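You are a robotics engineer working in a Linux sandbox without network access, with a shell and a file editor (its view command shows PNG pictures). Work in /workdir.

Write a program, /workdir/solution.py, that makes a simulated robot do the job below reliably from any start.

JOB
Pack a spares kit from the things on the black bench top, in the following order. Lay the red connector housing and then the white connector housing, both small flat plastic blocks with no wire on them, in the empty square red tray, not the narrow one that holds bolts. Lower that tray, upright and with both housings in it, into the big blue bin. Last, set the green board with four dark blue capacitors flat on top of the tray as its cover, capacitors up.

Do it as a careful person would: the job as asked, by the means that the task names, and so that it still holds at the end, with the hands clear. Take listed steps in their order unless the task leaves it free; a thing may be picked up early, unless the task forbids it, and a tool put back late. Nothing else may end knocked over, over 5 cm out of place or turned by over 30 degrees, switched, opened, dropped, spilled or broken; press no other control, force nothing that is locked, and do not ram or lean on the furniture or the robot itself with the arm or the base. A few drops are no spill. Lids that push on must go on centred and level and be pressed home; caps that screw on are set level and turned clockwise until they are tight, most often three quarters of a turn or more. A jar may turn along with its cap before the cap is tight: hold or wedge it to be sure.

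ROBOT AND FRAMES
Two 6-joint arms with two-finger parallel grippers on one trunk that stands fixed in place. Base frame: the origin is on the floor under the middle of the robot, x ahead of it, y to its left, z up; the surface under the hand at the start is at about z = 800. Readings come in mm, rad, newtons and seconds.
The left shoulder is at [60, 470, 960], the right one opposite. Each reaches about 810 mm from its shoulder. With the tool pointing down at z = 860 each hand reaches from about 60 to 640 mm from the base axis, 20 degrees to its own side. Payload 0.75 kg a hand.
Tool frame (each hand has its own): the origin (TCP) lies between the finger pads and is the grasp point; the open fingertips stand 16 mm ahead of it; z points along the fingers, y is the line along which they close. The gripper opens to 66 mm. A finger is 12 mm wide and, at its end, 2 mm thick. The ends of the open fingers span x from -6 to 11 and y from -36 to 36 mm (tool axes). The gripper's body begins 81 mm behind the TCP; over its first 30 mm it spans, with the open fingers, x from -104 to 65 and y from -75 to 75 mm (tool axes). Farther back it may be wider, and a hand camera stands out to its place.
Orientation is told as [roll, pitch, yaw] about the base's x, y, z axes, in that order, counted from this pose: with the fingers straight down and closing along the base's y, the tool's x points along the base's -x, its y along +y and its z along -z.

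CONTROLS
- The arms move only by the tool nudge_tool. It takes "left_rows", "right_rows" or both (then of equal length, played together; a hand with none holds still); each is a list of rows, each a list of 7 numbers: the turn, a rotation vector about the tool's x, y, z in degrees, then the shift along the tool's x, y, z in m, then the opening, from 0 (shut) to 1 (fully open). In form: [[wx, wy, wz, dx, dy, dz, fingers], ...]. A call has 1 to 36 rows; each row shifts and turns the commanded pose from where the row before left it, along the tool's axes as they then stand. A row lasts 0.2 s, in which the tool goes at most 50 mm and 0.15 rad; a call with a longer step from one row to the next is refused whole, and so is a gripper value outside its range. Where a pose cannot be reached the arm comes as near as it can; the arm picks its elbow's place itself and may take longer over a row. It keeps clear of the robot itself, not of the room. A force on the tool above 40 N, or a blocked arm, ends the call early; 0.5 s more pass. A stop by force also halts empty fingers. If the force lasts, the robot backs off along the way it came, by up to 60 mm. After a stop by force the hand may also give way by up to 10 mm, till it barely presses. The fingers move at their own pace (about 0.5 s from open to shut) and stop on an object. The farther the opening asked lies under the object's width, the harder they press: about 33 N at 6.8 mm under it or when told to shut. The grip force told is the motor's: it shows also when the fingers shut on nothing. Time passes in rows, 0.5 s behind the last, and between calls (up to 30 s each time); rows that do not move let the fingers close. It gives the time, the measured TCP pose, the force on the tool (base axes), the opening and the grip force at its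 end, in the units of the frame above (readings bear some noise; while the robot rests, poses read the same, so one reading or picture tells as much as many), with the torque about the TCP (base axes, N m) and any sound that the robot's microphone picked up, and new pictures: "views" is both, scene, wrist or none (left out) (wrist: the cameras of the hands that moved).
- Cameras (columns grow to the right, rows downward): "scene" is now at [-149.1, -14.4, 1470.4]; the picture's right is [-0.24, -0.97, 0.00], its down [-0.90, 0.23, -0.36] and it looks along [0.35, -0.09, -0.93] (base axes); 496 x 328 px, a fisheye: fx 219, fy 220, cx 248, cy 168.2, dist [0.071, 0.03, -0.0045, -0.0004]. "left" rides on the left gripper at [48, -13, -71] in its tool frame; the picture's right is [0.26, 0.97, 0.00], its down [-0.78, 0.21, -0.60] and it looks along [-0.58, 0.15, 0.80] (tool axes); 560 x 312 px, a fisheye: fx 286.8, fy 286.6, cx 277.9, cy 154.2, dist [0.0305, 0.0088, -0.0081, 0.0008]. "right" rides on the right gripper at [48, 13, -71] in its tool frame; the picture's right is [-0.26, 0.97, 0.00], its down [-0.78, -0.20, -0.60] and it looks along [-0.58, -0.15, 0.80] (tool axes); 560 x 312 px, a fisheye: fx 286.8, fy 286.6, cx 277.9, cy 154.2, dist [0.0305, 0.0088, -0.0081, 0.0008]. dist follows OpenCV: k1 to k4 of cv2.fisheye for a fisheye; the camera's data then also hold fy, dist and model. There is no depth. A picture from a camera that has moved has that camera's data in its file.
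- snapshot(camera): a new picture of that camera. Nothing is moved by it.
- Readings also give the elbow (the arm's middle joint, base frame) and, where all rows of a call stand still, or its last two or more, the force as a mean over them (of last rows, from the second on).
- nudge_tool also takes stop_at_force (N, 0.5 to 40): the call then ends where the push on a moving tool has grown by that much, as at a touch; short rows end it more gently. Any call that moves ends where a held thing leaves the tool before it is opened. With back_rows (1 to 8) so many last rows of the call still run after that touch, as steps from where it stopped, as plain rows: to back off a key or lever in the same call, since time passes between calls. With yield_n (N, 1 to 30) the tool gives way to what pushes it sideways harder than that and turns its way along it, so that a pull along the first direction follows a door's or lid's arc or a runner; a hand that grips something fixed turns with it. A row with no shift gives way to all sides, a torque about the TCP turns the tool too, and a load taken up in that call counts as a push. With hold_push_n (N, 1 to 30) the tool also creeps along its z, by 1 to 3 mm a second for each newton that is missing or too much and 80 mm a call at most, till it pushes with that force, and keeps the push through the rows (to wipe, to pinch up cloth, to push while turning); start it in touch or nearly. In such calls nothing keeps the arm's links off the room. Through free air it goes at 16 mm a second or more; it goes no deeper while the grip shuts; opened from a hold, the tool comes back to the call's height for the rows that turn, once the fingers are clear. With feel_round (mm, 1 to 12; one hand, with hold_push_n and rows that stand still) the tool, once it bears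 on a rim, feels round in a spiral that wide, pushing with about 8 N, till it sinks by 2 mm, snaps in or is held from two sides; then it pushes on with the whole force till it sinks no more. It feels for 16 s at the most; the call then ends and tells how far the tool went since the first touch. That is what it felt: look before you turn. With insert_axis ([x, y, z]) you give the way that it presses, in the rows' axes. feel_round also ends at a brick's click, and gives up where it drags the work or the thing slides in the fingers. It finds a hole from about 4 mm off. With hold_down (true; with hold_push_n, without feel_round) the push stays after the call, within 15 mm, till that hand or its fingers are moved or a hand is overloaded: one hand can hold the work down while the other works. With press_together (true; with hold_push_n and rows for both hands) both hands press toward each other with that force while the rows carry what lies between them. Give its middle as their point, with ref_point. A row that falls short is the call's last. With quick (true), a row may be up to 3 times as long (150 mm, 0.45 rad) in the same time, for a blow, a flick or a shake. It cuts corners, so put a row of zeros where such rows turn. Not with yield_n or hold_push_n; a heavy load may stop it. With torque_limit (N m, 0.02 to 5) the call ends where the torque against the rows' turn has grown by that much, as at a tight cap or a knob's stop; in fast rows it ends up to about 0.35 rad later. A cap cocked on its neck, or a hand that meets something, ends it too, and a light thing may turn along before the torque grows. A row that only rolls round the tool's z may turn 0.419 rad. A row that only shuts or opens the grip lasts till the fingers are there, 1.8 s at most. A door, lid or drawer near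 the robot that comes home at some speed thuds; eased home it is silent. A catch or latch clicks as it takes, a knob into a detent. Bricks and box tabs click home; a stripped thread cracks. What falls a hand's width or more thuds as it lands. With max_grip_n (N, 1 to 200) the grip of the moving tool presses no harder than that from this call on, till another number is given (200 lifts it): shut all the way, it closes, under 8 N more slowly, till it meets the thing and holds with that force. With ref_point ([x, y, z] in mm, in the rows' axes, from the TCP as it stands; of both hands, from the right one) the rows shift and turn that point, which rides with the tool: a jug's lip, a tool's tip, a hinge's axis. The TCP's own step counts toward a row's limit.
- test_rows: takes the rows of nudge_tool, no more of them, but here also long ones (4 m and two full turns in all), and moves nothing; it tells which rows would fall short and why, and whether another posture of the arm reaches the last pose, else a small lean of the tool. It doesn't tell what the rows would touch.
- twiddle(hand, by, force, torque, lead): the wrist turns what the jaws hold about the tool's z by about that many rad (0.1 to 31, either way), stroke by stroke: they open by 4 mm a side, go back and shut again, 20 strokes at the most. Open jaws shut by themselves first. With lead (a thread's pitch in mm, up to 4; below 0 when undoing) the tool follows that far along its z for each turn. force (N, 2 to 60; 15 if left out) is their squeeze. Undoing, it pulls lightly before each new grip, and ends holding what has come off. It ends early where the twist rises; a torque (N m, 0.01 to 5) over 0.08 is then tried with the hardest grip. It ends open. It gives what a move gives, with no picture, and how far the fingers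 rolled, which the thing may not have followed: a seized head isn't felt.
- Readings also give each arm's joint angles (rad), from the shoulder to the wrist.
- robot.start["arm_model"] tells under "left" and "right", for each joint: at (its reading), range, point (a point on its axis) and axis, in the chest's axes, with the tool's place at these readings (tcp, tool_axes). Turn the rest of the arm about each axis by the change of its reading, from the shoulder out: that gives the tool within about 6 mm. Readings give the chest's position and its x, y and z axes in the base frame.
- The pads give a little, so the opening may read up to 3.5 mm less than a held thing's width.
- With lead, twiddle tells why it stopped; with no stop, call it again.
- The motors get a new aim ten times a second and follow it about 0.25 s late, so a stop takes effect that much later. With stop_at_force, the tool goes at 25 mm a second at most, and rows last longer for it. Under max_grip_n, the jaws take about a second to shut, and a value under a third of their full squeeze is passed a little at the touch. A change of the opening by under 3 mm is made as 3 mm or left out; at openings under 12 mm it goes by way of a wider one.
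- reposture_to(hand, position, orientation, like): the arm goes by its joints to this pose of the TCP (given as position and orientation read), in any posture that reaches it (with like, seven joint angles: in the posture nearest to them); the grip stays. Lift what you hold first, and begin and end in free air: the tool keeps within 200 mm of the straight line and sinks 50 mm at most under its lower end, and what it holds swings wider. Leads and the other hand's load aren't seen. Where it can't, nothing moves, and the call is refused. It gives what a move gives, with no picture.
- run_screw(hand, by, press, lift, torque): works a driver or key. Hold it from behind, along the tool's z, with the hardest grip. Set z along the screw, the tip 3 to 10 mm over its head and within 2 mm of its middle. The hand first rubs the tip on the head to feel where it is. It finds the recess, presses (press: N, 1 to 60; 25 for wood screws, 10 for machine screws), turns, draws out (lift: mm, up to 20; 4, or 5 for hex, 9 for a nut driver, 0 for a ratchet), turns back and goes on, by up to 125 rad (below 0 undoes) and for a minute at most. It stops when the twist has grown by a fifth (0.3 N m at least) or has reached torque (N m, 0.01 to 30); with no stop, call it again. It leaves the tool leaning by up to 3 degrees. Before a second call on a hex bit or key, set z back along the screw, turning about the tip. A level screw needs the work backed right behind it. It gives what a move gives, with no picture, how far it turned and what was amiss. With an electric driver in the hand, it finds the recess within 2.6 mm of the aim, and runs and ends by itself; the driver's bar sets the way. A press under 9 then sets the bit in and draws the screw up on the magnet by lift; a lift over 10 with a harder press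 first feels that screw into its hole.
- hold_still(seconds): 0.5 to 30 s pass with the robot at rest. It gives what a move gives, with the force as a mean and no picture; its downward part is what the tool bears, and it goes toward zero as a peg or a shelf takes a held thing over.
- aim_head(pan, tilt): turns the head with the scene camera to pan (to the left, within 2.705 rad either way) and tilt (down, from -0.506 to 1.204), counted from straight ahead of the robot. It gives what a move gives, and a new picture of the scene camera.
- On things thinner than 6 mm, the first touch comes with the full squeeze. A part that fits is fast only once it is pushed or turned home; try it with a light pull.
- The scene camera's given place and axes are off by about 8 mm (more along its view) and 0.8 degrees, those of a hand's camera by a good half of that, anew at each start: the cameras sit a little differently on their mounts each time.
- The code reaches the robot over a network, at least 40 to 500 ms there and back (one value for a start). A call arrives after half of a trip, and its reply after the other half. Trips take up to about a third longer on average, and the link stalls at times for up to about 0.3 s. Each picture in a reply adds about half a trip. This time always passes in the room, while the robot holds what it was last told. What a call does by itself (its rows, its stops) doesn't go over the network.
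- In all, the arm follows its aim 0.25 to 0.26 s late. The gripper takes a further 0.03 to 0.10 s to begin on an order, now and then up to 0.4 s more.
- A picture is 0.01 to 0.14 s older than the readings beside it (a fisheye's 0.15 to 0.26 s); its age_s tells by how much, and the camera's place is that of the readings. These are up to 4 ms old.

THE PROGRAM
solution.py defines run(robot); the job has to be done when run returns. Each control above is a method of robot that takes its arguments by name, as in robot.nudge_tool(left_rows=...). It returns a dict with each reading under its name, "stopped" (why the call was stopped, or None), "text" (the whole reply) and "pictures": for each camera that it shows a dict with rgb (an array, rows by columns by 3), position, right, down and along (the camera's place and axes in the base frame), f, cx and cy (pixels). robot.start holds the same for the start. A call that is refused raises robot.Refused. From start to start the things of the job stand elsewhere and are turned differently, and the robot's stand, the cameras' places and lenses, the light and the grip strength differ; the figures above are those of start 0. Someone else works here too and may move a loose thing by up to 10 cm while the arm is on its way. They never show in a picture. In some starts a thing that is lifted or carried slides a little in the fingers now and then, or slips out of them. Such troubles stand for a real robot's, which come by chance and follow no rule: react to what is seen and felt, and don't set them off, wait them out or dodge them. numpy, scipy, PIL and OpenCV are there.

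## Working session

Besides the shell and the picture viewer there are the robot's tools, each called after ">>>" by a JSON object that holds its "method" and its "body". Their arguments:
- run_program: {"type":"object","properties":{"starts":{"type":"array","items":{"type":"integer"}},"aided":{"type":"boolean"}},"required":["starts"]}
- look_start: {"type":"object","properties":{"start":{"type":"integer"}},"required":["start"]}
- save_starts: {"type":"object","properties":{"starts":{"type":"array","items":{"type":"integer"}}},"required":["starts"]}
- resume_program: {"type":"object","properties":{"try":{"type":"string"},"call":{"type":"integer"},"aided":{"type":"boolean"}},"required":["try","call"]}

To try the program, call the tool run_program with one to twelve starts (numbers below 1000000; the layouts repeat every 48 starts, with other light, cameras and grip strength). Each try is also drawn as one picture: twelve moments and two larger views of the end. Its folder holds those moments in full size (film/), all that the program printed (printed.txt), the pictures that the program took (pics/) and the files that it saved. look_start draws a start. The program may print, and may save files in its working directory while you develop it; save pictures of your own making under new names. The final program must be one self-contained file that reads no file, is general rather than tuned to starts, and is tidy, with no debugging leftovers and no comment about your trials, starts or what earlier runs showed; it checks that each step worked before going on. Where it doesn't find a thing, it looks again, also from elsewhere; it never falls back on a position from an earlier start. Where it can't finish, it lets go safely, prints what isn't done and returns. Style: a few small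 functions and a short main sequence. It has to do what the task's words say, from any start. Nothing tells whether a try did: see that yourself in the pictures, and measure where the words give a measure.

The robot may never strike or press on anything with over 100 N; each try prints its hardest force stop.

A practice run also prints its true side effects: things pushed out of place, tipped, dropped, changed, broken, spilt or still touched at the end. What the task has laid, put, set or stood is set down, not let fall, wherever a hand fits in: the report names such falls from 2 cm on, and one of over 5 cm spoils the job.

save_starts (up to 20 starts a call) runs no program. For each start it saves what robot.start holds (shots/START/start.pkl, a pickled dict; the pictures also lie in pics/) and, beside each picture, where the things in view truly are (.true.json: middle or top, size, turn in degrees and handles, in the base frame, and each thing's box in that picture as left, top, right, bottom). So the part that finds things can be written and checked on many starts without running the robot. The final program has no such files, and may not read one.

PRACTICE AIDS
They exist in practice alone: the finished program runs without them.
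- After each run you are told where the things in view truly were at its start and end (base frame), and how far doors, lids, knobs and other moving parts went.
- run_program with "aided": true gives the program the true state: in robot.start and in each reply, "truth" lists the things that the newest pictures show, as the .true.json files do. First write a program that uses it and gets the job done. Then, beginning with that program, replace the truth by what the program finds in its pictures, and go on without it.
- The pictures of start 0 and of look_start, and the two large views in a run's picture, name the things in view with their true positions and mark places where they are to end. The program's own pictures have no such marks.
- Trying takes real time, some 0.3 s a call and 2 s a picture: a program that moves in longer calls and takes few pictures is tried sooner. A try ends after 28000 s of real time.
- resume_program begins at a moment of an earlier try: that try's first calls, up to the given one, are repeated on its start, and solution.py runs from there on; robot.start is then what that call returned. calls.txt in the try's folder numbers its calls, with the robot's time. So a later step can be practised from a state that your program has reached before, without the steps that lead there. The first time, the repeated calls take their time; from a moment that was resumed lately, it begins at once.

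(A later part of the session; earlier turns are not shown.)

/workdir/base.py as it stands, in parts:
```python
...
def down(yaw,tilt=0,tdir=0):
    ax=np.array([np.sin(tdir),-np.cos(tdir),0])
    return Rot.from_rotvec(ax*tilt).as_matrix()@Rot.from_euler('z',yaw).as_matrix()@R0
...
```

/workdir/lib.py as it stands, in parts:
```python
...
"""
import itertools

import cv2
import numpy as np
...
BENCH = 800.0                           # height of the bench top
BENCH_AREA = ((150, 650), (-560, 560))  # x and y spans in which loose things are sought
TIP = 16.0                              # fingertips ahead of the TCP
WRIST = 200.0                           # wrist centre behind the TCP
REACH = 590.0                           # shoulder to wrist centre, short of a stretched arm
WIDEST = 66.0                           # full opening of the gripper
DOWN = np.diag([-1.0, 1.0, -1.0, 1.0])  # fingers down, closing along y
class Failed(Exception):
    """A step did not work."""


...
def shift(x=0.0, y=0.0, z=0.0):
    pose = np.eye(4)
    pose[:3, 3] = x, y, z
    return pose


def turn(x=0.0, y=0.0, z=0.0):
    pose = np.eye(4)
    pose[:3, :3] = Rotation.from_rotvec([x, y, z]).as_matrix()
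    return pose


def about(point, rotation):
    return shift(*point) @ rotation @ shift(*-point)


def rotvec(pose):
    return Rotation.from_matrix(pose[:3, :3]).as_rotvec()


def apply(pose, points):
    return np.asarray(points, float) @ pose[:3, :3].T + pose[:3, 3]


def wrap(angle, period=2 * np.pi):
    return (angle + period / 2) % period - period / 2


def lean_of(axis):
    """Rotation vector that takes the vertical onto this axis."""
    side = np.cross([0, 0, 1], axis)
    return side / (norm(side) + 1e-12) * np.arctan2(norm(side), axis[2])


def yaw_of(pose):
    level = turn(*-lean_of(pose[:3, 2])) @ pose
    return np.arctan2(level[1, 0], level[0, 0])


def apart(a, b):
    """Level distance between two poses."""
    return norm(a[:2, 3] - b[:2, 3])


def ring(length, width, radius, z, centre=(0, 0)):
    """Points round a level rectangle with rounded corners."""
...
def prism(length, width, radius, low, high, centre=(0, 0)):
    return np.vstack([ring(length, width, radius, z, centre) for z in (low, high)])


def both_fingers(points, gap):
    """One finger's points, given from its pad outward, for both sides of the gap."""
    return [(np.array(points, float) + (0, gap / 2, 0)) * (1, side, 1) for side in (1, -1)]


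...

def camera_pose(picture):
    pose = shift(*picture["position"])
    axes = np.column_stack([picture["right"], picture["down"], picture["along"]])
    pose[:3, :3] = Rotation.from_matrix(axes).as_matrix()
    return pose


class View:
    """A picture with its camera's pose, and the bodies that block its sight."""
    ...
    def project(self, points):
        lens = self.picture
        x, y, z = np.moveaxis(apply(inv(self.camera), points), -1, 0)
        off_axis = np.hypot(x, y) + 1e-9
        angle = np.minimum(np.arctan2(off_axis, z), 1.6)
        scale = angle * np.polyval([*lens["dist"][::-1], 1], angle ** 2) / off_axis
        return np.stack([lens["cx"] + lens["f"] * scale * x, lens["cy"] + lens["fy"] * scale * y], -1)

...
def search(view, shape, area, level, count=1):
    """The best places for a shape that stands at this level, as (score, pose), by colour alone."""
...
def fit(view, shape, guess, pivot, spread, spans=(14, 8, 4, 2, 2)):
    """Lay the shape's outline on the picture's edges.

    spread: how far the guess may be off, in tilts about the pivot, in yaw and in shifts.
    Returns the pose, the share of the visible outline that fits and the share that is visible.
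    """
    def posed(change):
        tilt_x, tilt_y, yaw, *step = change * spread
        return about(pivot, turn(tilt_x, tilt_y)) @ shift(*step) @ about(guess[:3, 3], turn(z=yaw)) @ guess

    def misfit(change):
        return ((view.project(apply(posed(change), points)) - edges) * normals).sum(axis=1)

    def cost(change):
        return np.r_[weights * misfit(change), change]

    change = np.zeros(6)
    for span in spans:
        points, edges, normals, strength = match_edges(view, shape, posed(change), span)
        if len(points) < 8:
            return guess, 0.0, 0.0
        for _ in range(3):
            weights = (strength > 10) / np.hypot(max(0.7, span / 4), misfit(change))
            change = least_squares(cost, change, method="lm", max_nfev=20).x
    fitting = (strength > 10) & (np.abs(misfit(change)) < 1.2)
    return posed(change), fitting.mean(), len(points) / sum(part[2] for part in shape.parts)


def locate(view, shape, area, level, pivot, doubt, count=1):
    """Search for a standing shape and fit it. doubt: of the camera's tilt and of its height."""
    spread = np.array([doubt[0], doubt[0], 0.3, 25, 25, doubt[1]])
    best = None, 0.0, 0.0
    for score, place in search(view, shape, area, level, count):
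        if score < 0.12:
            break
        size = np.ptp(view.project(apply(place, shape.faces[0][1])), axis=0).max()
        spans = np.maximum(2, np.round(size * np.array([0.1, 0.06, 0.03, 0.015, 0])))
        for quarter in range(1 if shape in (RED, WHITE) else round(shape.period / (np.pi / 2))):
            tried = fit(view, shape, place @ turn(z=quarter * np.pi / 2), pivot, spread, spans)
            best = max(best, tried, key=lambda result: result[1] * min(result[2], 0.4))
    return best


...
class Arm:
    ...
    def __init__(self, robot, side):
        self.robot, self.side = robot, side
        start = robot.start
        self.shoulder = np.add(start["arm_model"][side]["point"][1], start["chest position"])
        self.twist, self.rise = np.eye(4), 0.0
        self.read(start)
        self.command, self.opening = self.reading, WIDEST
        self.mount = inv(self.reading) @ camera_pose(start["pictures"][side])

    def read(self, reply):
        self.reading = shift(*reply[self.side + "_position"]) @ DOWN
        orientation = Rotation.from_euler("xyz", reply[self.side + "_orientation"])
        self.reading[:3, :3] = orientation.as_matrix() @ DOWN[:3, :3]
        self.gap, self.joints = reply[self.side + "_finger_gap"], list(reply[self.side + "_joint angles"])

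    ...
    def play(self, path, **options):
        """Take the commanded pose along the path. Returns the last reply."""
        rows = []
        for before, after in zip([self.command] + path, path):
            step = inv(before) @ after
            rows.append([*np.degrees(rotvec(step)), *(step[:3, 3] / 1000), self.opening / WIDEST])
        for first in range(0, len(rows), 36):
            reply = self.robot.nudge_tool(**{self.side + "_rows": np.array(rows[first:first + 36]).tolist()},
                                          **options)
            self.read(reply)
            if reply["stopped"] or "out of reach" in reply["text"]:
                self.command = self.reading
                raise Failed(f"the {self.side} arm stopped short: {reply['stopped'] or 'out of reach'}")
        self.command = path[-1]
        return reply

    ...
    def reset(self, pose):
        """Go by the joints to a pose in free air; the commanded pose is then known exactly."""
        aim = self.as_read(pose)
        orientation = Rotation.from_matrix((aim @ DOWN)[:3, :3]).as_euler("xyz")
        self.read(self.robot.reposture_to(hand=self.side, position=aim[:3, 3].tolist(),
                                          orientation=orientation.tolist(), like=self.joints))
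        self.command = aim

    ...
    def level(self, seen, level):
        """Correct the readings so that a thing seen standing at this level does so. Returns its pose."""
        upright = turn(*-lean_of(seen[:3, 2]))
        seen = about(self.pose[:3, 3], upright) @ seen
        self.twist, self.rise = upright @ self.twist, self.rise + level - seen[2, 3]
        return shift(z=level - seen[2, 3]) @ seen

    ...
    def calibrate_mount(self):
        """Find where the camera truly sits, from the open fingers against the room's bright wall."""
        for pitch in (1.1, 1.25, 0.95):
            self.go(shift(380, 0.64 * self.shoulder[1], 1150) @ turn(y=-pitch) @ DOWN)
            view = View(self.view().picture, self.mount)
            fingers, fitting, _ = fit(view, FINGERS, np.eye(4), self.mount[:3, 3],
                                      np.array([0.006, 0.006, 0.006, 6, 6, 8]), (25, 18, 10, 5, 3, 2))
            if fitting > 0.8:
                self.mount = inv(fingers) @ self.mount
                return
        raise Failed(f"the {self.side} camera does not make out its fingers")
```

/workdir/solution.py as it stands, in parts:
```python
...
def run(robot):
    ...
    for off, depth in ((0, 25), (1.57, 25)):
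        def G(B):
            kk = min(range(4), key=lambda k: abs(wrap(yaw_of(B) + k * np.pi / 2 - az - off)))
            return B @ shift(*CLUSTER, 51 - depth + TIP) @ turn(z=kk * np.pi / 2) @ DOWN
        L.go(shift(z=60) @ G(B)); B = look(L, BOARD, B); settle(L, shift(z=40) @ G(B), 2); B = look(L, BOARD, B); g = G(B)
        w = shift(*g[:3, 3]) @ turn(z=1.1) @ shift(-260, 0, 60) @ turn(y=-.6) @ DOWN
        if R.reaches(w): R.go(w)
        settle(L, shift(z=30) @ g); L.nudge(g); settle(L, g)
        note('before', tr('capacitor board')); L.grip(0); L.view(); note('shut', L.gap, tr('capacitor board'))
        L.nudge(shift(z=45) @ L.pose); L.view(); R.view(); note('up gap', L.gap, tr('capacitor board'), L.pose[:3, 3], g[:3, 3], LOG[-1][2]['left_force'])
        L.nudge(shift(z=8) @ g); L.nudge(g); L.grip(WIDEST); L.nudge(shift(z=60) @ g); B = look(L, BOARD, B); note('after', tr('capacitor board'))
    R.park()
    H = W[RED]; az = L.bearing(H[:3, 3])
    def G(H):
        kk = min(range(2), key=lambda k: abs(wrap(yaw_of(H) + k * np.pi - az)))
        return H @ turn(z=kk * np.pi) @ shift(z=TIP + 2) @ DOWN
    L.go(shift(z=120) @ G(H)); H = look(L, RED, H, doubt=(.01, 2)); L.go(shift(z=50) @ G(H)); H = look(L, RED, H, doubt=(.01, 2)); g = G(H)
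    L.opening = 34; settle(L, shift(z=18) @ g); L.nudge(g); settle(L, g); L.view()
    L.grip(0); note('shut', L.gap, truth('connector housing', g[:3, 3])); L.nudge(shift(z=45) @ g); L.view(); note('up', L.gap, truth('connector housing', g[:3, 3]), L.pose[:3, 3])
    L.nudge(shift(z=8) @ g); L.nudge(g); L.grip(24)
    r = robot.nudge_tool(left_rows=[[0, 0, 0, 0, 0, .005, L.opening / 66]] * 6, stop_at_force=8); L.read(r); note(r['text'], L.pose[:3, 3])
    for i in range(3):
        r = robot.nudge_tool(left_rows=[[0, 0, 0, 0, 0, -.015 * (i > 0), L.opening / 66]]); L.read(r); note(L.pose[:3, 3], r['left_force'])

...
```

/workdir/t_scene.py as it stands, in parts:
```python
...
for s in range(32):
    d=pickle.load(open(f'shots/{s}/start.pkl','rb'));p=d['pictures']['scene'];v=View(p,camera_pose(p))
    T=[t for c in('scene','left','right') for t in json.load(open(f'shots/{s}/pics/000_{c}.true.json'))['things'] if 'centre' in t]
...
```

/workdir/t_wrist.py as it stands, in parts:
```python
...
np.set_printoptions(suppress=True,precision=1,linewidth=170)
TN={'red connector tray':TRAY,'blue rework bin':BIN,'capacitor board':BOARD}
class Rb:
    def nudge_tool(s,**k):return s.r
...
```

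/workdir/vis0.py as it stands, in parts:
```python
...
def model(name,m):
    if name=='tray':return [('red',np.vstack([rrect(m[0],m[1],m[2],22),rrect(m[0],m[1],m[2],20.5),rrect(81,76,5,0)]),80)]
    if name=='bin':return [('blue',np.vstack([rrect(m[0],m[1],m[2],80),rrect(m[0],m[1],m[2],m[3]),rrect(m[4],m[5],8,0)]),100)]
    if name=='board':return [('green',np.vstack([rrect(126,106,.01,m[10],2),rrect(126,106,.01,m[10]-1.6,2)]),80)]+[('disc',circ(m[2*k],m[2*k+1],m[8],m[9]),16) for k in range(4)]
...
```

View /workdir/v/a.png

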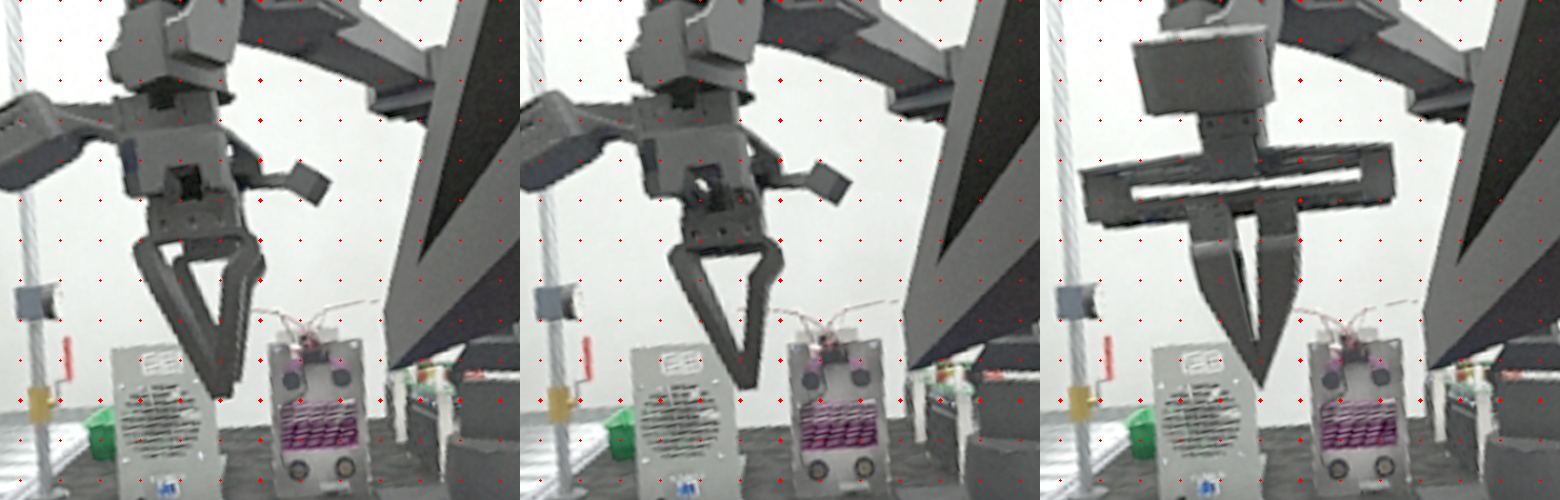

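```bash
cd /workdir && cp -r src src_old && python3 - <<'E'
s=open('src/a_geom.py').read()
s=s.replace("import itertools\n","import itertools\nfrom collections import namedtuple\n")
s=s.replace("""TIP = 16.0 ""","""SAFE = 950.0                            # height of the TCP at which an empty hand clears all things
SAG = 32.0                              # how far a rising hand may stay below its command
TIP = 16.0 """)
s=s.replace('''def apart(a, b):''','''def tilt_of(pose):
    return norm(lean_of(pose[:3, 2]))


def apart(a, b):''')
s=s.replace('''def both_fingers(''','''def lattice(centre, half, step=10):
    """Points that fill a box."""
    axes = [np.linspace(c - h, c + h, int(2 * h / step) + 2) for c, h in zip(centre, half)]
    return np.stack(np.meshgrid(*axes), -1).reshape(-1, 3)


def both_fingers(''')
open('src/a_geom.py','w').write(s)
E
cat > src/b_shapes.py <<'E'
# ---------------------------------------------------------------- the things and the hand

# Each colour is a function of red, green and blue, with the levels for "surely not" and "surely".
COLOURS = {
    "red": (lambda r, g, b: r - g, 15, 45),
    "pink": (lambda r, g, b: r + b - 2 * g, 30, 100),
    "white": (lambda r, g, b: np.minimum(np.minimum(r, g), b), 95, 160),
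    "blue": (lambda r, g, b: b - r, 25, 60),
    "green": (lambda r, g, b: g - b / 2, 48, 75),
    "violet": (lambda r, g, b: b - g, 20, 50),
    "lid": (lambda r, g, b: g - b, -50, -20),
    "dark": (lambda r, g, b: -np.clip(np.maximum(np.maximum(r, g), b), 75, 135), -135, -75),
}

# pose: the tool in the thing's frame; hover: height above it for the last look;
# opening, release: of the fingers; gaps: between which they read when they hold the thing.
Grasp = namedtuple("Grasp", "pose hover opening release gaps cost")


class Shape:
    """A thing's model.

    parts: (colour, corner points of a convex body, number of outline samples)
    faces: (colour, level outline, width of the unlike border round it), for the coarse search
    blocks: (centre, half size) of boxes that the hand has to keep clear of
    masts: convex bodies that hide the outline of the first part
    """

    def __init__(self, name, parts, faces=(), blocks=(), grasps=(), masts=(), period=np.pi, lowest=-1.0):
        self.name, self.parts, self.faces, self.blocks = name, parts, faces, blocks
        self.grasps, self.masts, self.period, self.lowest = grasps, masts, period, lowest
        self.size = np.ptp(np.vstack([part[1] for part in parts]), axis=0)


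def headings(count):
    return [turn(z=2 * np.pi * index / count) for index in range(count)]


def housing_shape(name, colour):
    """A housing is pinched across its width or, failing that, its length, fingertips near the bench."""
    grasps = [Grasp(heading @ shift(z=1.5 + 5 * abs(pitch)) @ turn(y=pitch) @ shift(z=TIP) @ DOWN,
                    28, width + 20, width + 8, (4, width + 8), 2 * abs(pitch) + width / 20)
              for heading, width in zip(headings(4), (14, 28, 14, 28))
              for pitch in (0, -0.22, 0.22, -0.42, 0.42, -0.6, 0.6)]
    return Shape(name, [(colour, prism(28, 14, 0, 0, 9), 40)], [(colour, ring(30, 16, 0, 7), 9)],
                 [((0, 0, 4.5), (14, 7, 4.5))], grasps)


def tray_grasps():
    """The tray is pinched in the middle of a wall, the fingers leaning as the wall does."""
    return [Grasp(heading @ shift(0, -wall, TRAY_HEIGHT) @ turn(x=0.37) @ shift(z=-12) @ turn(y=pitch)
                  @ shift(z=TIP) @ side @ DOWN, 36, 30, 28, (0.5, 7), 3 * abs(pitch))
            for heading, wall in zip(headings(4), (49.5, 52, 49.5, 52))
            for side in headings(2) for pitch in (0, -0.2, 0.2, -0.4, 0.4)]


def board_grasps():
    """The board is taken across its capacitors, a finger in the notch between each pair."""
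    return [Grasp(shift(*CLUSTER, BOARD_HEIGHT - 25) @ heading @ turn(y=pitch) @ shift(z=TIP) @ DOWN,
                  42, WIDEST, WIDEST, (50, 64.5), 5 * abs(pitch))
            for heading in headings(4) for pitch in (0, -0.18, 0.18)]


def walls(length, width, thickness, height):
    along = [((0, side * (width - thickness) / 2, height / 2), (length / 2, thickness / 2, height / 2))
             for side in (1, -1)]
    across = [((side * (length - thickness) / 2, 0, height / 2), (thickness / 2, width / 2, height / 2))
              for side in (1, -1)]
    return along + across


def hand_points(opening):
    """Points all over the fingers, their rail and the camera's mount, in the tool's frame."""
    finger = []
    for depth in range(-16, 82, 6):
        width, thickness = (np.interp(depth, (-16, 14, 46), sizes) for sizes in ((6, 15, 28), (2, 15, 26)))
        finger += itertools.product((-width, 0, width), (0, thickness / 2, thickness), [-depth])
    body = [((0, 0, -96), (25, 75, 15)), ((-20, 0, -96), (85, 30, 15)), ((52, 0, -78), (13, 25, 12))]
    return np.vstack(both_fingers(finger, opening) + [lattice(*box, step=14) for box in body])


FLOOR, TRAY_HEIGHT, BIN_HEIGHT, BOARD_HEIGHT = 3.0, 22.0, 80.0, 51.0
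CAPACITORS = np.array([(-37.6, -4.0), (-38.6, 30.0), (-4.6, -6.0), (-4.6, 29.0)])
CLUSTER = CAPACITORS.mean(axis=0)

RED = housing_shape("red housing", "pink")
WHITE = housing_shape("white housing", "white")
TRAY = Shape("tray",
             [("red", np.vstack([prism(118, 113, 19, 20.5, TRAY_HEIGHT), ring(81, 76, 5, 0)]), 80)],
             [("red", ring(118, 113, 19, TRAY_HEIGHT), 14)], walls(118, 113, 16, TRAY_HEIGHT), tray_grasps())
BIN = Shape("bin",
            [("blue", np.vstack([prism(214, 274, 19, 78.5, BIN_HEIGHT), ring(180, 240, 8, 0)]), 100)],
            [("blue", ring(214, 274, 19, BIN_HEIGHT), 20)], walls(214, 274, 14, BIN_HEIGHT))
BOARD = Shape("board",
              [("green", prism(126, 106, 0, 1, 2.6), 80)]
              + [("lid", ring(22.8, 22.8, 11.4, 50.8, centre), 16) for centre in CAPACITORS],
              [("green", ring(126, 106, 0, 2), 12), ("violet", ring(66, 66, 16, 48, CLUSTER), 12)],
              [((0, 0, 9), (63, 53, 9)), ((*CLUSTER, 25.5), (33, 33, 25.5))], board_grasps(),
              [prism(35, 35, 17.5, 2, 52, centre) for centre in CAPACITORS], 2 * np.pi)
HOUSINGS = (RED, WHITE)

FINGER_END = [(6, 2, 16), (6, 0, 16), (-3.8, 0, 16), (12.1, 14.9, -14), (-21.5, 4.9, -34)]
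FINGER_FRONT = FINGER_END + [(15, 21, -28), (15, 3, -28), (-21.5, 25, -34)]
FINGER_BACK = [(x, y, z) for x in (17, -30) for y, z in ((3, -28), (36, -28), (3, -60), (45, -60))]
FINGERS = Shape("fingers", [("dark", end, 60) for end in both_fingers(FINGER_END, WIDEST)], lowest=-13)

# support: what the thing goes in or on; seats: its good poses there; play: how far from the support's
# middle it may end; landmark: what is looked at before it is set down.
Step = namedtuple("Step", "support seats play landmark")
IN_TRAY = Step(TRAY, [side @ shift(17, 0, FLOOR) @ heading for side in headings(8) for heading in headings(12)],
               (40, 38), TRAY)
STEPS = {
    RED: IN_TRAY,
    WHITE: IN_TRAY,
    TRAY: Step(BIN, [shift(0, y, FLOOR) @ heading for y in (-38, 38) for heading in headings(4)], (22, 54), BIN),
    BOARD: Step(TRAY, [shift(z=TRAY_HEIGHT) @ heading for heading in headings(2)], (8, 8), BIN),
}


E
python3 - <<'E'
s=open('/workdir/src/c_vision.py').read()
i=s.index('def locate(')
s=s[:i]+'''def refit(view, shape, guess, pivot, doubt):
    """Fit a shape that should be near the guess. doubt: of the camera's tilt and of its height."""
    size = np.ptp(view.project(apply(guess, shape.faces[0][1])), axis=0).max()
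    spans = np.clip(np.round(size * np.array([0.14, 0.08, 0.04, 0.02, 0])), 2, (24, 14, 8, 4, 2))
    return fit(view, shape, guess, pivot, np.array([doubt[0], doubt[0], 0.3, 25, 25, doubt[1]]), spans)


def locate(view, shape, area, level, pivot, doubt):
    """Search for a standing shape and fit it, in each quarter turn that its outline nearly allows."""
    quarters = headings(4)[:1 if shape in HOUSINGS else round(shape.period / (np.pi / 2))]
    fits = [refit(view, shape, place @ quarter, pivot, doubt)
            for score, place in search(view, shape, area, level, 2) if score > 0.12 for quarter in quarters]
    return max(fits, key=lambda tried: tried.fitting * min(tried.visible, 0.4), default=Fit(None, 0, 0))


'''
s=s.replace('''def camera_pose(''','''# fitting: the share of the visible outline that lies on edges; visible: the share of the outline in sight.
Fit = namedtuple("Fit", "pose fitting visible")


def camera_pose(''')
s=s.replace("return guess, 0.0, 0.0","return Fit(guess, 0, 0)")
s=s.replace("    return posed(change), fitting.mean(), len(points) / sum(part[2] for part in shape.parts)","    return Fit(posed(change), fitting.mean(), len(points) / sum(part[2] for part in shape.parts))")
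s=s.replace("    Returns the pose, the share of the visible outline that fits and the share that is visible.\n","")
open('/workdir/src/c_vision.py','w').write(s)
E
cat > src/d_arm.py <<'E'
# ---------------------------------------------------------------- the arms

class Arm:
    """One arm. It takes and gives true poses: the readings, corrected by what its camera has seen."""

    def __init__(self, robot, side):
        self.robot, self.side = robot, side
        start = robot.start
        self.shoulder = np.add(start["arm_model"][side]["point"][1], start["chest position"])
        self.home = shift(250, 0.85 * self.shoulder[1], 1050) @ DOWN
        self.twist, self.rise = np.eye(4), 0.0
        self.read(start)
        self.command, self.opening = self.reading, WIDEST
        self.mount = inv(self.reading) @ camera_pose(start["pictures"][side])

    def read(self, reply):
        self.reading = shift(*reply[self.side + "_position"])
        orientation = Rotation.from_euler("xyz", reply[self.side + "_orientation"])
        self.reading[:3, :3] = orientation.as_matrix() @ DOWN[:3, :3]
        self.gap, self.joints = reply[self.side + "_finger_gap"], list(reply[self.side + "_joint angles"])

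    def as_true(self, pose):
        return shift(z=self.rise) @ about(pose[:3, 3], self.twist) @ pose

    def as_read(self, pose):
        return shift(z=-self.rise) @ about(pose[:3, 3], inv(self.twist)) @ pose

    @property
    def pose(self):
        return self.as_true(self.reading)

    def bearing(self, point):
        return np.arctan2(*(point - self.shoulder)[1::-1])

    def span(self, pose):
        """The way from the shoulder to the wrist centre."""
        return apply(self.as_read(pose), (0, 0, -WRIST)) - self.shoulder

    def posture(self, pose):
        """The wrist's x and y, the TCP's z, the tool's lean in its own axes, its yaw from the arm's bearing."""
        wrist, upright = apply(pose, (0, 0, -WRIST)), pose @ DOWN
        yaw = yaw_of(upright)
        lean = lean_of((turn(z=-yaw) @ upright)[:3, 2])
        return np.r_[wrist[:2], pose[2, 3], lean[:2], wrap(yaw - self.bearing(wrist))]

    def pose_in(self, posture):
        x, y, z, lean_x, lean_y, yaw = posture
        tool = turn(z=yaw + self.bearing(np.array([x, y, 0]))) @ turn(lean_x, lean_y) @ DOWN
        return shift(*(WRIST * tool[:2, 2] + (x, y)), z) @ tool

    def strain(self, pose):
        """How near the pose takes the arm to a limit or to a straight wrist; from 1 on it is too near."""
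        span = self.span(pose)
        if not 200 < norm(span) < REACH:
            return np.inf
        slope = np.arccos(norm(span) / 606) - np.arcsin(span[2] / norm(span))
        forearm = np.r_[np.cos(slope) * span[:2] / norm(span[:2]), -np.sin(slope)]
        bend = np.arccos(forearm @ pose[:3, 2])
        return max(norm(span) / REACH, abs(self.posture(pose)[5]) / 2.7, 0.4 / bend, bend / 2.05)

    def raised(self, pose, height):
        """The pose at this height or above, drawn toward the shoulder as far as the reach demands."""
        pose = shift(z=max(0, height - pose[2, 3])) @ pose
        x, y, z = self.span(pose)
        excess = max(0, 1 - np.sqrt(REACH ** 2 - z ** 2) / np.hypot(x, y))
        return shift(-excess * x, -excess * y) @ pose

    def route(self, start, end, pace):
        """Poses on a smooth way that stays in reach, and keeps a held thing as level as at both ends."""
        start, end = self.posture(start), self.posture(end)
        for count in itertools.count(1):
            shares = (1 - np.cos(np.linspace(0, np.pi, count + 1))) / 2
            path = [self.pose_in(start + (end - start) * share) for share in shares]
            steps = [inv(before) @ after for before, after in zip(path, path[1:])]
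            if all(norm(step[:3, 3]) < 48 * pace and norm(rotvec(step)) < 0.145 for step in steps):
                return path[1:]

    def play(self, commands, **options):
        """Take the commanded pose through these. Returns the last reply."""
        rows = []
        for before, after in zip([self.command] + commands, commands):
            step = inv(before) @ after
            rows.append([*np.degrees(rotvec(step)), *(step[:3, 3] / 1000), self.opening / WIDEST])
        for first in range(0, len(rows), 36):
            reply = self.robot.nudge_tool(**{self.side + "_rows": np.array(rows[first:first + 36]).tolist()},
                                          **options)
            self.read(reply)
            if reply["stopped"] or "out of reach" in reply["text"]:
                self.command = self.reading
                raise Failed(f"the {self.side} arm stopped short: {reply['stopped'] or 'out of reach'}")
        self.command = commands[-1]
        return reply

    def go(self, *poses, pace=1.0):
        legs = zip([self.as_true(self.command), *poses], poses)
        self.play([self.as_read(pose) for start, end in legs for pose in self.route(start, end, pace)])

    def lift(self, height):
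        """Rise straight up. The joints' friction pulls a rising hand inward, so the command leads outward."""
        start = self.as_true(self.command)
        if start[2, 3] < height - 5:
            span = self.span(start)[:2]
            start = shift(*(4 * span / norm(span)), 15) @ start
            self.go(start, self.raised(start, height), pace=0.6)

    def travel(self, pose, height=SAFE):
        """Go up to the height, across, and down to the pose."""
        self.lift(height)
        self.go(self.raised(pose, height))
        if pose[2, 3] < height:
            self.go(pose, pace=0.6)

    def lower(self, pose):
        """Come down in short steps, keeping the command's lead. Returns how far above the pose it ended."""
        while (above := self.pose[2, 3] - pose[2, 3]) > 1.5:
            lead = (self.command - self.reading)[:3, 3]
            if lead[2] < -4:
                break
            self.go(shift(*np.clip(lead[:2], -8, 8), lead[2] + max(0, above - 10)) @ pose, pace=0.2)
        return above

    def reset(self, pose):
        """Go by the joints to a pose in free air; the commanded pose is then known exactly."""
        aim = self.as_read(pose)
        orientation = Rotation.from_matrix((aim @ DOWN)[:3, :3]).as_euler("xyz")
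        self.read(self.robot.reposture_to(hand=self.side, position=aim[:3, 3].tolist(),
                                          orientation=orientation.tolist(), like=self.joints))
        self.command = aim

    def park(self):
        if apart(self.pose, self.home) > 40 or self.pose[2, 3] < SAFE:
            self.travel(self.home)

    def grip(self, opening):
        self.opening = opening
        self.play([self.command] * 2)

    def view(self, screens=()):
        picture = self.play([self.command], views="wrist")["pictures"][self.side]
        fingers = both_fingers(FINGER_FRONT, self.gap) + both_fingers(FINGER_BACK, self.gap)
        return View(picture, self.pose @ self.mount, [*screens, *(apply(self.pose, body) for body in fingers)])

    def vantage(self, shape, point, aside=0.0):
        """A pose from which the hand's camera has the whole of a thing at this point before it."""
        distance = 160 + 0.33 * shape.size.max()
        poses = [shift(*point) @ turn(z=self.bearing(point)) @ turn(y=-pitch)
                 @ shift(20 - 0.42 * distance, aside, distance) @ DOWN for pitch in np.arange(0, 0.7, 0.1)]
        return next((pose for pose in poses if self.strain(pose) < 0.97), self.raised(poses[-1], SAFE))

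    def level(self, seen, level):
        """Correct the readings so that a thing seen standing at this level does so. Returns its pose."""
        upright = turn(*-lean_of(seen[:3, 2]))
        seen = about(self.pose[:3, 3], upright) @ seen
        self.twist, self.rise = upright @ self.twist, self.rise + level - seen[2, 3]
        return shift(z=level - seen[2, 3]) @ seen

    def calibrate_mount(self):
        """Find where the camera truly sits, from the open fingers against the room's bright wall."""
        for pitch in (1.1, 1.25, 0.95):
            self.go(shift(380, 0.64 * self.shoulder[1], 1150) @ turn(y=-pitch) @ DOWN)
            view = View(self.view().picture, self.mount)
            fingers = fit(view, FINGERS, np.eye(4), self.mount[:3, 3],
                          np.array([0.006, 0.006, 0.006, 6, 6, 8]), (25, 18, 10, 5, 3, 2))
            if fingers.fitting > 0.8:
                self.mount = inv(fingers.pose) @ self.mount
                return
        print(f"The {self.side} camera does not make out its fingers; its place is taken as given.")


E
cat > src/e_bench.py <<'E'
# ---------------------------------------------------------------- where the things are

class Bench:
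    """The things' places as last seen, and the looking that keeps them true."""

    def __init__(self, robot, arms):
        self.robot, self.arms = robot, arms
        self.places = {}

    def use(self, arm):
        for other in self.arms:
            if other is not arm:
                other.park()

    def over(self, support, place):
        """Whether the place lies within the support's rim."""
        if support not in self.places:
            return False
        return (np.abs((inv(self.places[support]) @ place)[:2, 3]) < support.size[:2] / 2 - 10).all()

    def ground(self, shape, place):
        """The height at which the thing would stand at this place."""
        in_bin = shape is not BIN and self.over(BIN, place)
        on_tray = shape not in (BIN, TRAY) and self.over(TRAY, place)
        return BENCH + in_bin * FLOOR + on_tray * (TRAY_HEIGHT if shape is BOARD else FLOOR)

    def settle(self, shape, place):
        """Note a thing's place; what it bears has gone with it."""
        if shape in (BIN, TRAY) and shape in self.places:
            motion = place @ inv(self.places[shape])
            for other, old in list(self.places.items()):
                if other not in (BIN, shape) and self.over(shape, old):
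                    self.places[other] = motion @ old
        self.places[shape] = place

    def seated(self, shape):
        """Whether the thing is where its step is to leave it."""
        step = STEPS[shape]
        if shape not in self.places or step.support not in self.places:
            return False
        local = inv(self.places[step.support]) @ self.places[shape]
        inside = (np.abs(local[:2, 3]) < step.play).all()
        flat = tilt_of(local) < 0.08 and abs(local[2, 3] - step.seats[0][2, 3]) < 7
        square = abs(wrap(yaw_of(local), np.pi)) < 0.15
        return inside and (shape in HOUSINGS or flat) and (shape is not BOARD or square)

    def room(self, points, leaving_out):
        """The least distance from the points to the things."""
        least = 100.0
        for shape, place in self.places.items():
            if shape not in leaving_out:
                centres, halves = np.transpose(shape.blocks, (1, 0, 2))
                beyond = np.abs(apply(inv(place), points)[:, None] - centres) - halves
                least = min(least, np.sqrt((np.maximum(beyond, 0) ** 2).sum(axis=2).min()))
        return least

    def screens(self, shape, held=None):
        """What may hide the thing or be taken for it: a held thing, and the board with its white parts."""
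        screens = {BOARD: self.places.get(BOARD), **dict([held] if held else [])}
        return [apply(place, lattice(*block, step=500)) for other, place in screens.items()
                if other is not shape and place is not None for block in other.blocks]

    def sight(self, arm, shape, guess, reach=0, least=0.3, held=None):
        """Look for the thing at the guess, or within reach of it, from where the hand is.

        least: the share of its outline that has to be in sight. Notes and returns its place, or None.
        """
        view, pivot = arm.view(self.screens(shape, held)), arm.pose[:3, 3]
        doubt = (0.005, 1.5) if shape in HOUSINGS else (0.04, 4) if reach else (0.01, 2)
        seen = refit(view, shape, guess, pivot, doubt)
        if reach and (seen.fitting < 0.9 or seen.visible < least):
            area = [(middle - reach, middle + reach) for middle in guess[:2, 3]]
            found = locate(view, shape, area, self.ground(shape, guess), pivot, doubt)
            seen = max(seen, found, key=lambda tried: tried.fitting * (tried.visible > least))
        if seen.fitting < 0.7 or seen.visible < least:
            return None
        place, level = seen.pose, self.ground(shape, seen.pose)
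        if shape not in HOUSINGS and seen.visible > 0.5 and tilt_of(place) < 0.035 and abs(place[2, 3] - level) < 6:
            place = arm.level(place, level)
        self.settle(shape, place)
        return place

    def overview(self, pan=0.0, tilt=0.85):
        self.use(None)
        return self.robot.aim_head(pan=pan, tilt=tilt)["pictures"]["scene"]

    def glimpses(self, picture, shape):
        """Likely places of the thing in a picture of the head camera, the best first."""
        view = View(picture, camera_pose(picture), self.screens(shape))
        return [place for score, place in search(view, shape, BENCH_AREA, BENCH, 3) if score > 0.2]

    def guesses(self, shape):
        """Where to look: where the thing was, where the head sees something like it, then all over."""
        if shape in self.places:
            yield self.places[shape]
        for pan, tilt in ((0, 0.85), (-0.3, 1.05)):
            yield from self.glimpses(self.overview(pan, tilt), shape)
        for y, x in itertools.product(range(-400, 401, 160), (280, 480)):
            yield shift(x, y, BENCH)

    def inspect(self, arm, shape, guess, aside=0.0):
        self.use(arm)
        arm.opening = WIDEST
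        arm.travel(arm.vantage(shape, guess[:3, 3], aside))
        return self.sight(arm, shape, guess, reach=130)

    def find(self, shape, arm=None):
        """Find the thing with a hand's camera, that of the nearer hand unless one is named."""
        for guess in self.guesses(shape):
            nearer = min(self.arms, key=lambda arm: norm(guess[:3, 3] - arm.shoulder))
            if self.inspect(arm or nearer, shape, guess) is not None:
                return self.places[shape]
        self.places.pop(shape, None)
        raise Lost(f"the {shape.name} is not to be found")

    def calibrate(self, arm, shape):
        """Learn how the hand is truly turned: its tilt from a standing thing, its yaw from two looks at it."""
        for _ in range(3):
            place = self.places[shape] = arm.level(self.find(shape, arm), BENCH)
            looks = [(self.inspect(arm, shape, place, aside), arm.pose) for aside in (-50, 50)]
            if all(seen is not None for seen, _ in looks):
                (seen_a, hand_a), (seen_b, hand_b) = looks
                moved = complex(*(hand_b - hand_a)[:2, 3])
                ratio = moved / (moved + complex(*(seen_a - seen_b)[:2, 3]))
                if abs(abs(ratio) - 1) < 0.06 and abs(np.angle(ratio)) < 0.15:
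                    arm.twist = turn(z=np.angle(ratio)) @ arm.twist
                    self.places[shape] = about(hand_b[:3, 3], turn(z=np.angle(ratio))) @ seen_b
                    return
        print(f"The {arm.side} hand's yaw is taken as read.")

    def survey(self):
        picture = self.overview()
        for shape in (BOARD, BIN, TRAY, RED, WHITE):
            for place in self.glimpses(picture, shape)[:1]:
                self.places[shape] = place
        for arm, shape in zip(self.arms, (BOARD, BIN)):
            self.calibrate(arm, shape)
        for shape in (TRAY, WHITE):
            self.find(shape)

    def review(self, shape):
        """Look again at all that this thing's step may have changed."""
        things = {RED: [TRAY, RED], WHITE: [TRAY, RED, WHITE]}.get(shape, [BIN, TRAY, RED, WHITE])
        if shape is BOARD and apart(self.find(BOARD), self.places[TRAY]) < 110:
            things = []
        for thing in things:
            self.find(thing)


E
cat > src/f_job.py <<'E'
# ---------------------------------------------------------------- planning

# effort: how awkward and tight the move is; goal: the pose in which the thing is set down.
Plan = namedtuple("Plan", "effort arm grasp goal")


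def loaded_hand(shape, grasp):
    """Points of the hand, open for the release, and of the thing in it, in the tool's frame."""
    load = np.vstack([lattice(*block) for block in shape.blocks])
    return np.vstack([hand_points(grasp.release), apply(inv(grasp.pose), load)])


def effort(bench, arm, tool, points, leaving_out):
    strain = arm.strain(tool)
    room = bench.room(apply(tool, points), leaving_out) if strain < 1 else 0
    return strain ** 12 + 6 / room if room > 2 else np.inf


def best_goal(bench, arm, shape, grasp, goals):
    """The easiest of the goals for a thing held in this grasp, as (effort, goal)."""
    points, beneath = loaded_hand(shape, grasp), (TRAY, *HOUSINGS) if shape is BOARD else ()
    return min(((effort(bench, arm, goal @ grasp.pose, points, (shape, *beneath)), goal) for goal in goals),
               key=lambda option: option[0])


def plan_move(bench, shape, place, goals):
    """The easiest way for either hand to take the thing from the place to one of the goals."""
    best = Plan(np.inf, None, None, None)
    for arm, grasp in itertools.product(bench.arms, shape.grasps):
        taking = grasp.cost + effort(bench, arm, place @ grasp.pose, hand_points(grasp.opening), [shape])
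        if taking < best.effort:
            setting, goal = best_goal(bench, arm, shape, grasp, goals)
            best = min(best, Plan(taking + setting, arm, grasp, goal), key=lambda plan: plan.effort)
    return best


def plan_relay(bench, shape, goals):
    """The easiest move to a free spot between the arms from which one of the goals can be reached."""
    radius = norm(shape.size[:2]) / 2
    footprint = ring(2 * radius, 2 * radius, radius, 5)
    spots = [shift(x, y, BENCH) for x in range(270, 391, 20) for y in range(-60, 121, 20)]
    rooms = [bench.room(apply(spot, np.vstack([footprint * share for share in (0, 0.3, 0.6, 0.8, 1)])), [shape])
             for spot in spots]
    costs = [max(norm(spot[:3, 3] - arm.shoulder) for arm in bench.arms) + 1500 / (room + 1)
             for spot, room in zip(spots, rooms)]
    plans = []
    for index, heading in itertools.product(np.argsort(costs)[:5], headings(8)):
        spot = spots[index] @ heading
        first = plan_move(bench, shape, bench.places[shape], [spot])
        if first.arm:
            plans.append(first._replace(effort=first.effort + plan_move(bench, shape, spot, goals).effort))
    return min(plans, key=lambda plan: plan.effort, default=Plan(np.inf, None, None, None))


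def seats(bench, shape):
    step = STEPS[shape]
    support = bench.places[step.support]
    return [shift(*support[:3, 3]) @ turn(z=yaw_of(support)) @ seat for seat in step.seats]


# ---------------------------------------------------------------- handling

def holding(arm, grasp):
    return arm.opening == 0 and grasp.gaps[0] < arm.gap < grasp.gaps[1]


def pick(bench, arm, shape, grasp):
    """Hover over the thing until it is seen where expected, then come down and grip it."""
    bench.use(arm)
    arm.opening = grasp.opening
    for _ in range(3):
        expected = bench.places[shape]
        arm.travel(shift(z=grasp.hover) @ expected @ grasp.pose)
        seen = bench.sight(arm, shape, expected, least=0.2)
        if seen is None or apart(seen, expected) > 20:
            raise Failed(f"the {shape.name} is not where it was")
        if apart(seen @ grasp.pose, expected @ grasp.pose) < 5:
            break
    if arm.lower(seen @ grasp.pose) > 6:
        raise Failed(f"the fingers met something above the {shape.name}")
    arm.grip(0)
    if not holding(arm, grasp):
        raise Failed(f"the fingers missed the {shape.name}")


def carry(bench, arm, shape, grasp, tool):
    """Take the held thing above this pose of the tool, no higher than what is on the way demands."""
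    points = loaded_hand(shape, grasp)
    for top in (TRAY_HEIGHT, BOARD_HEIGHT, BIN_HEIGHT):
        height = BENCH + top + 12 + grasp.pose[2, 3]
        way = arm.route(arm.raised(arm.pose, height), arm.raised(tool, height), 0.4)
        if all(bench.room(apply(pose, points), [shape]) > 10 for pose in way):
            break
    arm.travel(arm.raised(tool, height + SAG), height + SAG)
    if not holding(arm, grasp):
        raise Failed(f"the {shape.name} slipped out of the fingers")


def check_landmark(bench, arm, shape, grasp, goal):
    """Carry the thing over the near rim of what it goes into, and see that this still stands there."""
    landmark = STEPS[shape].landmark
    tool = goal @ grasp.pose
    back = tool[:2, 0] / norm(tool[:2, 0])
    for rise in (0, 70):
        above_rim = shift(*(0.45 * landmark.size[0] * back), landmark.size[2] + rise) @ tool
        carry(bench, arm, shape, grasp, above_rim)
        held = shape, arm.pose @ inv(grasp.pose)
        if bench.sight(arm, landmark, bench.places[landmark], 130 if rise else 0, 0.15, held) is not None:
            return
    raise Failed(f"the {landmark.name} is not where it was")


def set_down(bench, arm, shape, grasp, goal, slack):
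    """Lower the held thing onto the goal, and let go if it comes to bear within the slack above it."""
    tool = goal @ grasp.pose
    carry(bench, arm, shape, grasp, tool)
    arm.go(shift(z=28) @ tool, pace=0.5)
    if arm.lower(shift(z=-1) @ tool) > slack:
        raise Failed(f"the {shape.name} does not come down")
    arm.grip(grasp.release)
    bench.settle(shape, goal)
    arm.lift(SAFE)


def recover(bench, arm, shape, grasp):
    """After a mishap: get clear, and put back what is still in the hand."""
    if not holding(arm, grasp):
        arm.opening = max(arm.gap, grasp.release)
    arm.lift(arm.pose[2, 3] + 60)
    arm.reset(arm.raised(arm.pose, arm.pose[2, 3] + 15))
    if holding(arm, grasp):
        set_down(bench, arm, shape, grasp, bench.places[shape], np.inf)


def advance(bench, shape):
    """Put the thing where its step wants it or, if no hand reaches both ends, part of the way."""
    plan = direct = plan_move(bench, shape, bench.find(shape), seats(bench, shape))
    if direct.effort == np.inf:
        plan = plan_relay(bench, shape, seats(bench, shape))
    if plan.effort == np.inf:
        raise Failed(f"no hand can move the {shape.name}")
    _, arm, grasp, goal = plan
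    try:
        pick(bench, arm, shape, grasp)
        if plan is direct:
            check_landmark(bench, arm, shape, grasp, goal)
            setting, goal = best_goal(bench, arm, shape, grasp, seats(bench, shape))
            if setting == np.inf:
                raise Failed(f"the {shape.name}'s place has gone out of reach")
        set_down(bench, arm, shape, grasp, goal, 12)
    except Failed:
        recover(bench, arm, shape, grasp)
        raise


# ---------------------------------------------------------------- the job

def pending(bench):
    return [shape for shape in STEPS if not bench.seated(shape)]


def run(robot):
    arms = [Arm(robot, "left"), Arm(robot, "right")]
    bench = Bench(robot, arms)
    try:
        for arm in arms:
            arm.calibrate_mount()
            arm.park()
            arm.reset(arm.home)
        bench.survey()
        for _ in range(16):
            if not pending(bench):
                break
            shape = pending(bench)[0]
            try:
                advance(bench, shape)
            except Failed as trouble:
                print(f"Trying again: {trouble}.")
            bench.review(shape)
        bench.use(None)
    except (Failed, Lost, robot.Refused) as trouble:
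        print(f"Giving up: {trouble}.")
    for shape in pending(bench):
        print(f"Not done: the {shape.name} is not in its place.")
E
python3 - <<'E'
s=open('/workdir/src/a_geom.py').read()
s=s.replace('''    """A step did not work."""
''','''    """A step did not work, and may be tried again."""


class Lost(Exception):
    """A thing is nowhere to be seen."""
''')
open('/workdir/src/a_geom.py','w').write(s)
E
cat > dbg.py <<'E'

# ---- development harness
import pickle, traceback, time
np.set_printoptions(suppress=True, precision=1, linewidth=170)
LOG = []
NOTES = []
SIGHTS = []
TRUE = {'tray': 'red connector tray', 'bin': 'blue rework bin', 'board': 'capacitor board', 'red housing': 'connector housing', 'white housing': 'connector housing'}
def note(*a):
    NOTES.append('%3d %s' % (len(LOG) - 1, ' '.join(str(x) for x in a)))
_print = print
def print(*a):
    note('PRINT', *a); _print(len(LOG) - 1, *a)
class Logged:
    def __init__(s, robot):
        s.robot = robot; s.start = robot.start; s.Refused = robot.Refused; LOG.append(('start', {}, robot.start))
    def __getattr__(s, name):
        def call(**k):
            r = getattr(s.robot, name)(**k); LOG.append((name, k, r)); return r
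        return call
def truth(name, near=None):
    for n, k, r in LOG[::-1]:
        T = [t for t in r.get('truth', []) if t['name'] == name and 'centre' in t]
        if T:
            return min(T, key=lambda t: 0 if near is None else norm(np.subtract(t['centre'][:2], near[:2])))
FITS = []
_refit = refit
def refit(*a):
    f = _refit(*a); FITS.append(f); return f
_sight = Bench.sight
def sight(s, arm, shape, guess, reach=0, least=0.3, held=None):
    FITS.clear(); tw, rise = arm.twist, arm.rise
    scr = s.screens(shape, held); lvl = s.ground(shape, guess)
    p = _sight(s, arm, shape, guess, reach, least, held)
    SIGHTS.append(dict(i=len(LOG) - 1, side=arm.side, shape=shape.name, guess=guess, reach=reach, least=least, screens=scr, level=lvl, twist=tw, rise=rise, mount=arm.mount, place=p, held=held and held[0].name, fits=[tuple(f) for f in FITS]))
    t = truth(TRUE[shape.name], (guess if p is None else p)[:3, 3]); b = max(FITS, key=lambda f: f.fitting * (f.visible > least))
    o = 'sight %s %s r%d first %.2f/%.2f best %.2f/%.2f' % (arm.side[0], shape.name[:5], reach, FITS[0].fitting, FITS[0].visible, b.fitting, b.visible)
    if p is None: o += ' NONE'
    else:
        o += ' at %s yaw %.1f tilt %.1f moved %.1f' % (p[:3, 3], np.degrees(yaw_of(p)), np.degrees(tilt_of(p)), apart(p, guess))
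        if t: o += ' err %s %.1f' % (p[:2, 3] - t['centre'][:2], np.degrees(wrap(yaw_of(p) - np.radians(t['yaw']), np.pi / 2)))
    note(o, 'tw', np.degrees(rotvec(arm.twist)), '%.1f' % arm.rise)
    return p
Bench.sight = sight
_lower = Arm.lower
def lower(s, pose):
    n = len(LOG); e0 = (s.pose - pose)[:3, 3]; a = _lower(s, pose)
    note('lower', s.side[0], 'from', e0, 'to', (s.pose - pose)[:3, 3], 'lead', (s.command - s.reading)[:3, 3], 'calls', len(LOG) - n, 'stretch %.0f' % norm(s.span(pose)))
    return a
Arm.lower = lower
_grip = Arm.grip
def grip(s, o):
    _grip(s, o); note('grip', o, 'gap', s.gap, 'force', LOG[-1][2][s.side + '_gripper_force'])
Arm.grip = grip
_pick = pick
def pick(bench, arm, shape, grasp):
    note('PICK', arm.side, shape.name, 'grasp', [i for i, g in enumerate(shape.grasps) if g is grasp], 'lean %.0f' % np.degrees(tilt_of(grasp.pose @ DOWN)), 'open', grasp.opening, 't', LOG[-1][2]['t']); _pick(bench, arm, shape, grasp)
_carry = carry
def carry(bench, arm, shape, grasp, tool):
    n = len(LOG)
    try: _carry(bench, arm, shape, grasp, tool)
    finally: note('carry underside', [round(r[arm.side + '_position'][2] + arm.rise - grasp.pose[2, 3] - BENCH) for _, _, r in LOG[n:]], 'lead', (arm.command - arm.reading)[:3, 3], 'gap', arm.gap)
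_run = run
def run(robot):
    t0 = time.process_time()
    try:
        _run(Logged(robot))
    except Exception:
        note(traceback.format_exc()); _print(traceback.format_exc()[-600:])
    finally:
        note('END t', LOG[-1][2]['t'], 'cpu %.0f' % (time.process_time() - t0))
        pickle.dump(LOG, open('log.pkl', 'wb')); pickle.dump(SIGHTS, open('sights.pkl', 'wb')); open('notes.txt', 'w').write('\n'.join(NOTES) + '\n')
E
cat > mk.sh <<'E'
cat src/[a-f]_*.py > lib.py
cat lib.py dbg.py > solution.py
E
sh mk.sh; cat > t_plan.py <<'E'
from lib import *
import pickle,json,glob,time,sys
np.set_printoptions(suppress=True,precision=0)
for s in range(int(sys.argv[1]),int(sys.argv[2])):
    st=pickle.load(open(f'shots/{s}/start.pkl','rb'))
    T=json.load(open(glob.glob(f'shots/{s}/pics/*scene.true.json')[0]))
    if s==0:print(str(T)[:600])
    class R:start=st
    arms=[Arm(R,'left'),Arm(R,'right')];b=Bench(R,arms)
    T=T if isinstance(T,list) else T['things']
    def P(t):return shift(*t['centre'][:2],800)@turn(z=np.radians(t['yaw']))
    g=lambda n:[t for t in T if t['name']==n and 'centre' in t]
    try:
        h=g('connector housing')
        b.places={BIN:P(g('blue rework bin')[0]),TRAY:P(g('red connector tray')[0]),BOARD:P(g('capacitor board')[0]),RED:P(h[0]),WHITE:P(h[1])}
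    except IndexError:print(s,'missing');continue
    o=[];t0=time.time()
    for _ in range(9):
        if not pending(b):break
        sh=pending(b)[0];p=plan_move(b,sh,b.places[sh],seats(b,sh));rel=p.effort==np.inf
        if rel:p=plan_relay(b,sh,seats(b,sh))
        if p.effort==np.inf:o.append('NOPLAN '+sh.name);break
        o.append('%s%s:%s %.1f l%.0f o%d s%d/%d%s'%(sh.name[:2],'~' if rel else '',p.arm.side[0],p.effort,np.degrees(tilt_of(p.grasp.pose@DOWN)),p.grasp.opening,norm(p.arm.span(b.places[sh]@p.grasp.pose)),norm(p.arm.span(p.goal@p.grasp.pose)),p.goal[:2,3] if rel else ''))
        b.settle(sh,p.goal)
    print(s,'%.0fs'%(time.time()-t0),' | '.join(o))
E
ls shots/0 shots/0/pics; python3 t_plan.py 0 3
```

```text
shots/0:
pics
start.pkl

shots/0/pics:
000_left.json
000_left.png
000_left.true.json
000_right.json
000_right.png
000_right.true.json
000_scene.json
000_scene.png
000_scene.true.json
{'time_s': 0.0, 'things': [{'name': 'connector housing', 'centre': [283.0, 168.0, 804.0], 'size': [28.0, 14.0, 9.0], 'yaw': 25.0, 'tilt': 0, 'foot_top_z': [800.0, 809.0]}, {'name': 'red connector tray', 'top': [508.0, -72.0, 803.0], 'size': [77.0, 72.0], 'yaw': 175.0}, {'name': 'connector housing', 'centre': [302.0, 3.0, 804.0], 'size': [28.0, 14.0, 9.0], 'yaw': 146.0, 'tilt': 0, 'foot_top_z': [800.0, 809.0]}, {'name': 'red connector tray', 'centre': [508.0, -72.0, 811.0], 'size': [105.0, 100.0, 22.0], 'yaw': 175.0, 'tilt': 0, 'foot_top_z': [800.0, 822.0], 'box': [203, 63, 235, 87]}, {'name': 
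0 20s re~:l 3.7 l0 o34 s379/464[270.  60.] | re:r 2.6 l24 o34 s491/530 | wh:r 3.0 l0 o34 s534/585 | tr:r 1.4 l21 o30 s519/443 | bo~:l 0.9 l0 o66 s490/520[270. -20.] | bo:r 0.4 l0 o66 s505/353
1 4s re:l 2.5 l0 o34 s574/551 | wh:l 2.6 l13 o34 s432/539 | tr:r 2.3 l24 o30 s573/436 | bo~:l 0.8 l0 o66 s330/520[270. -20.] | bo:r 0.4 l0 o66 s505/347
2 3s re:l 2.0 l0 o34 s452/554 | wh:l 2.5 l0 o34 s441/571 | tr:r 2.1 l24 o30 s562/433 | bo~:l 0.8 l0 o66 s356/520[270. -20.] | bo:r 0.4 l0 o66 s506/381
```

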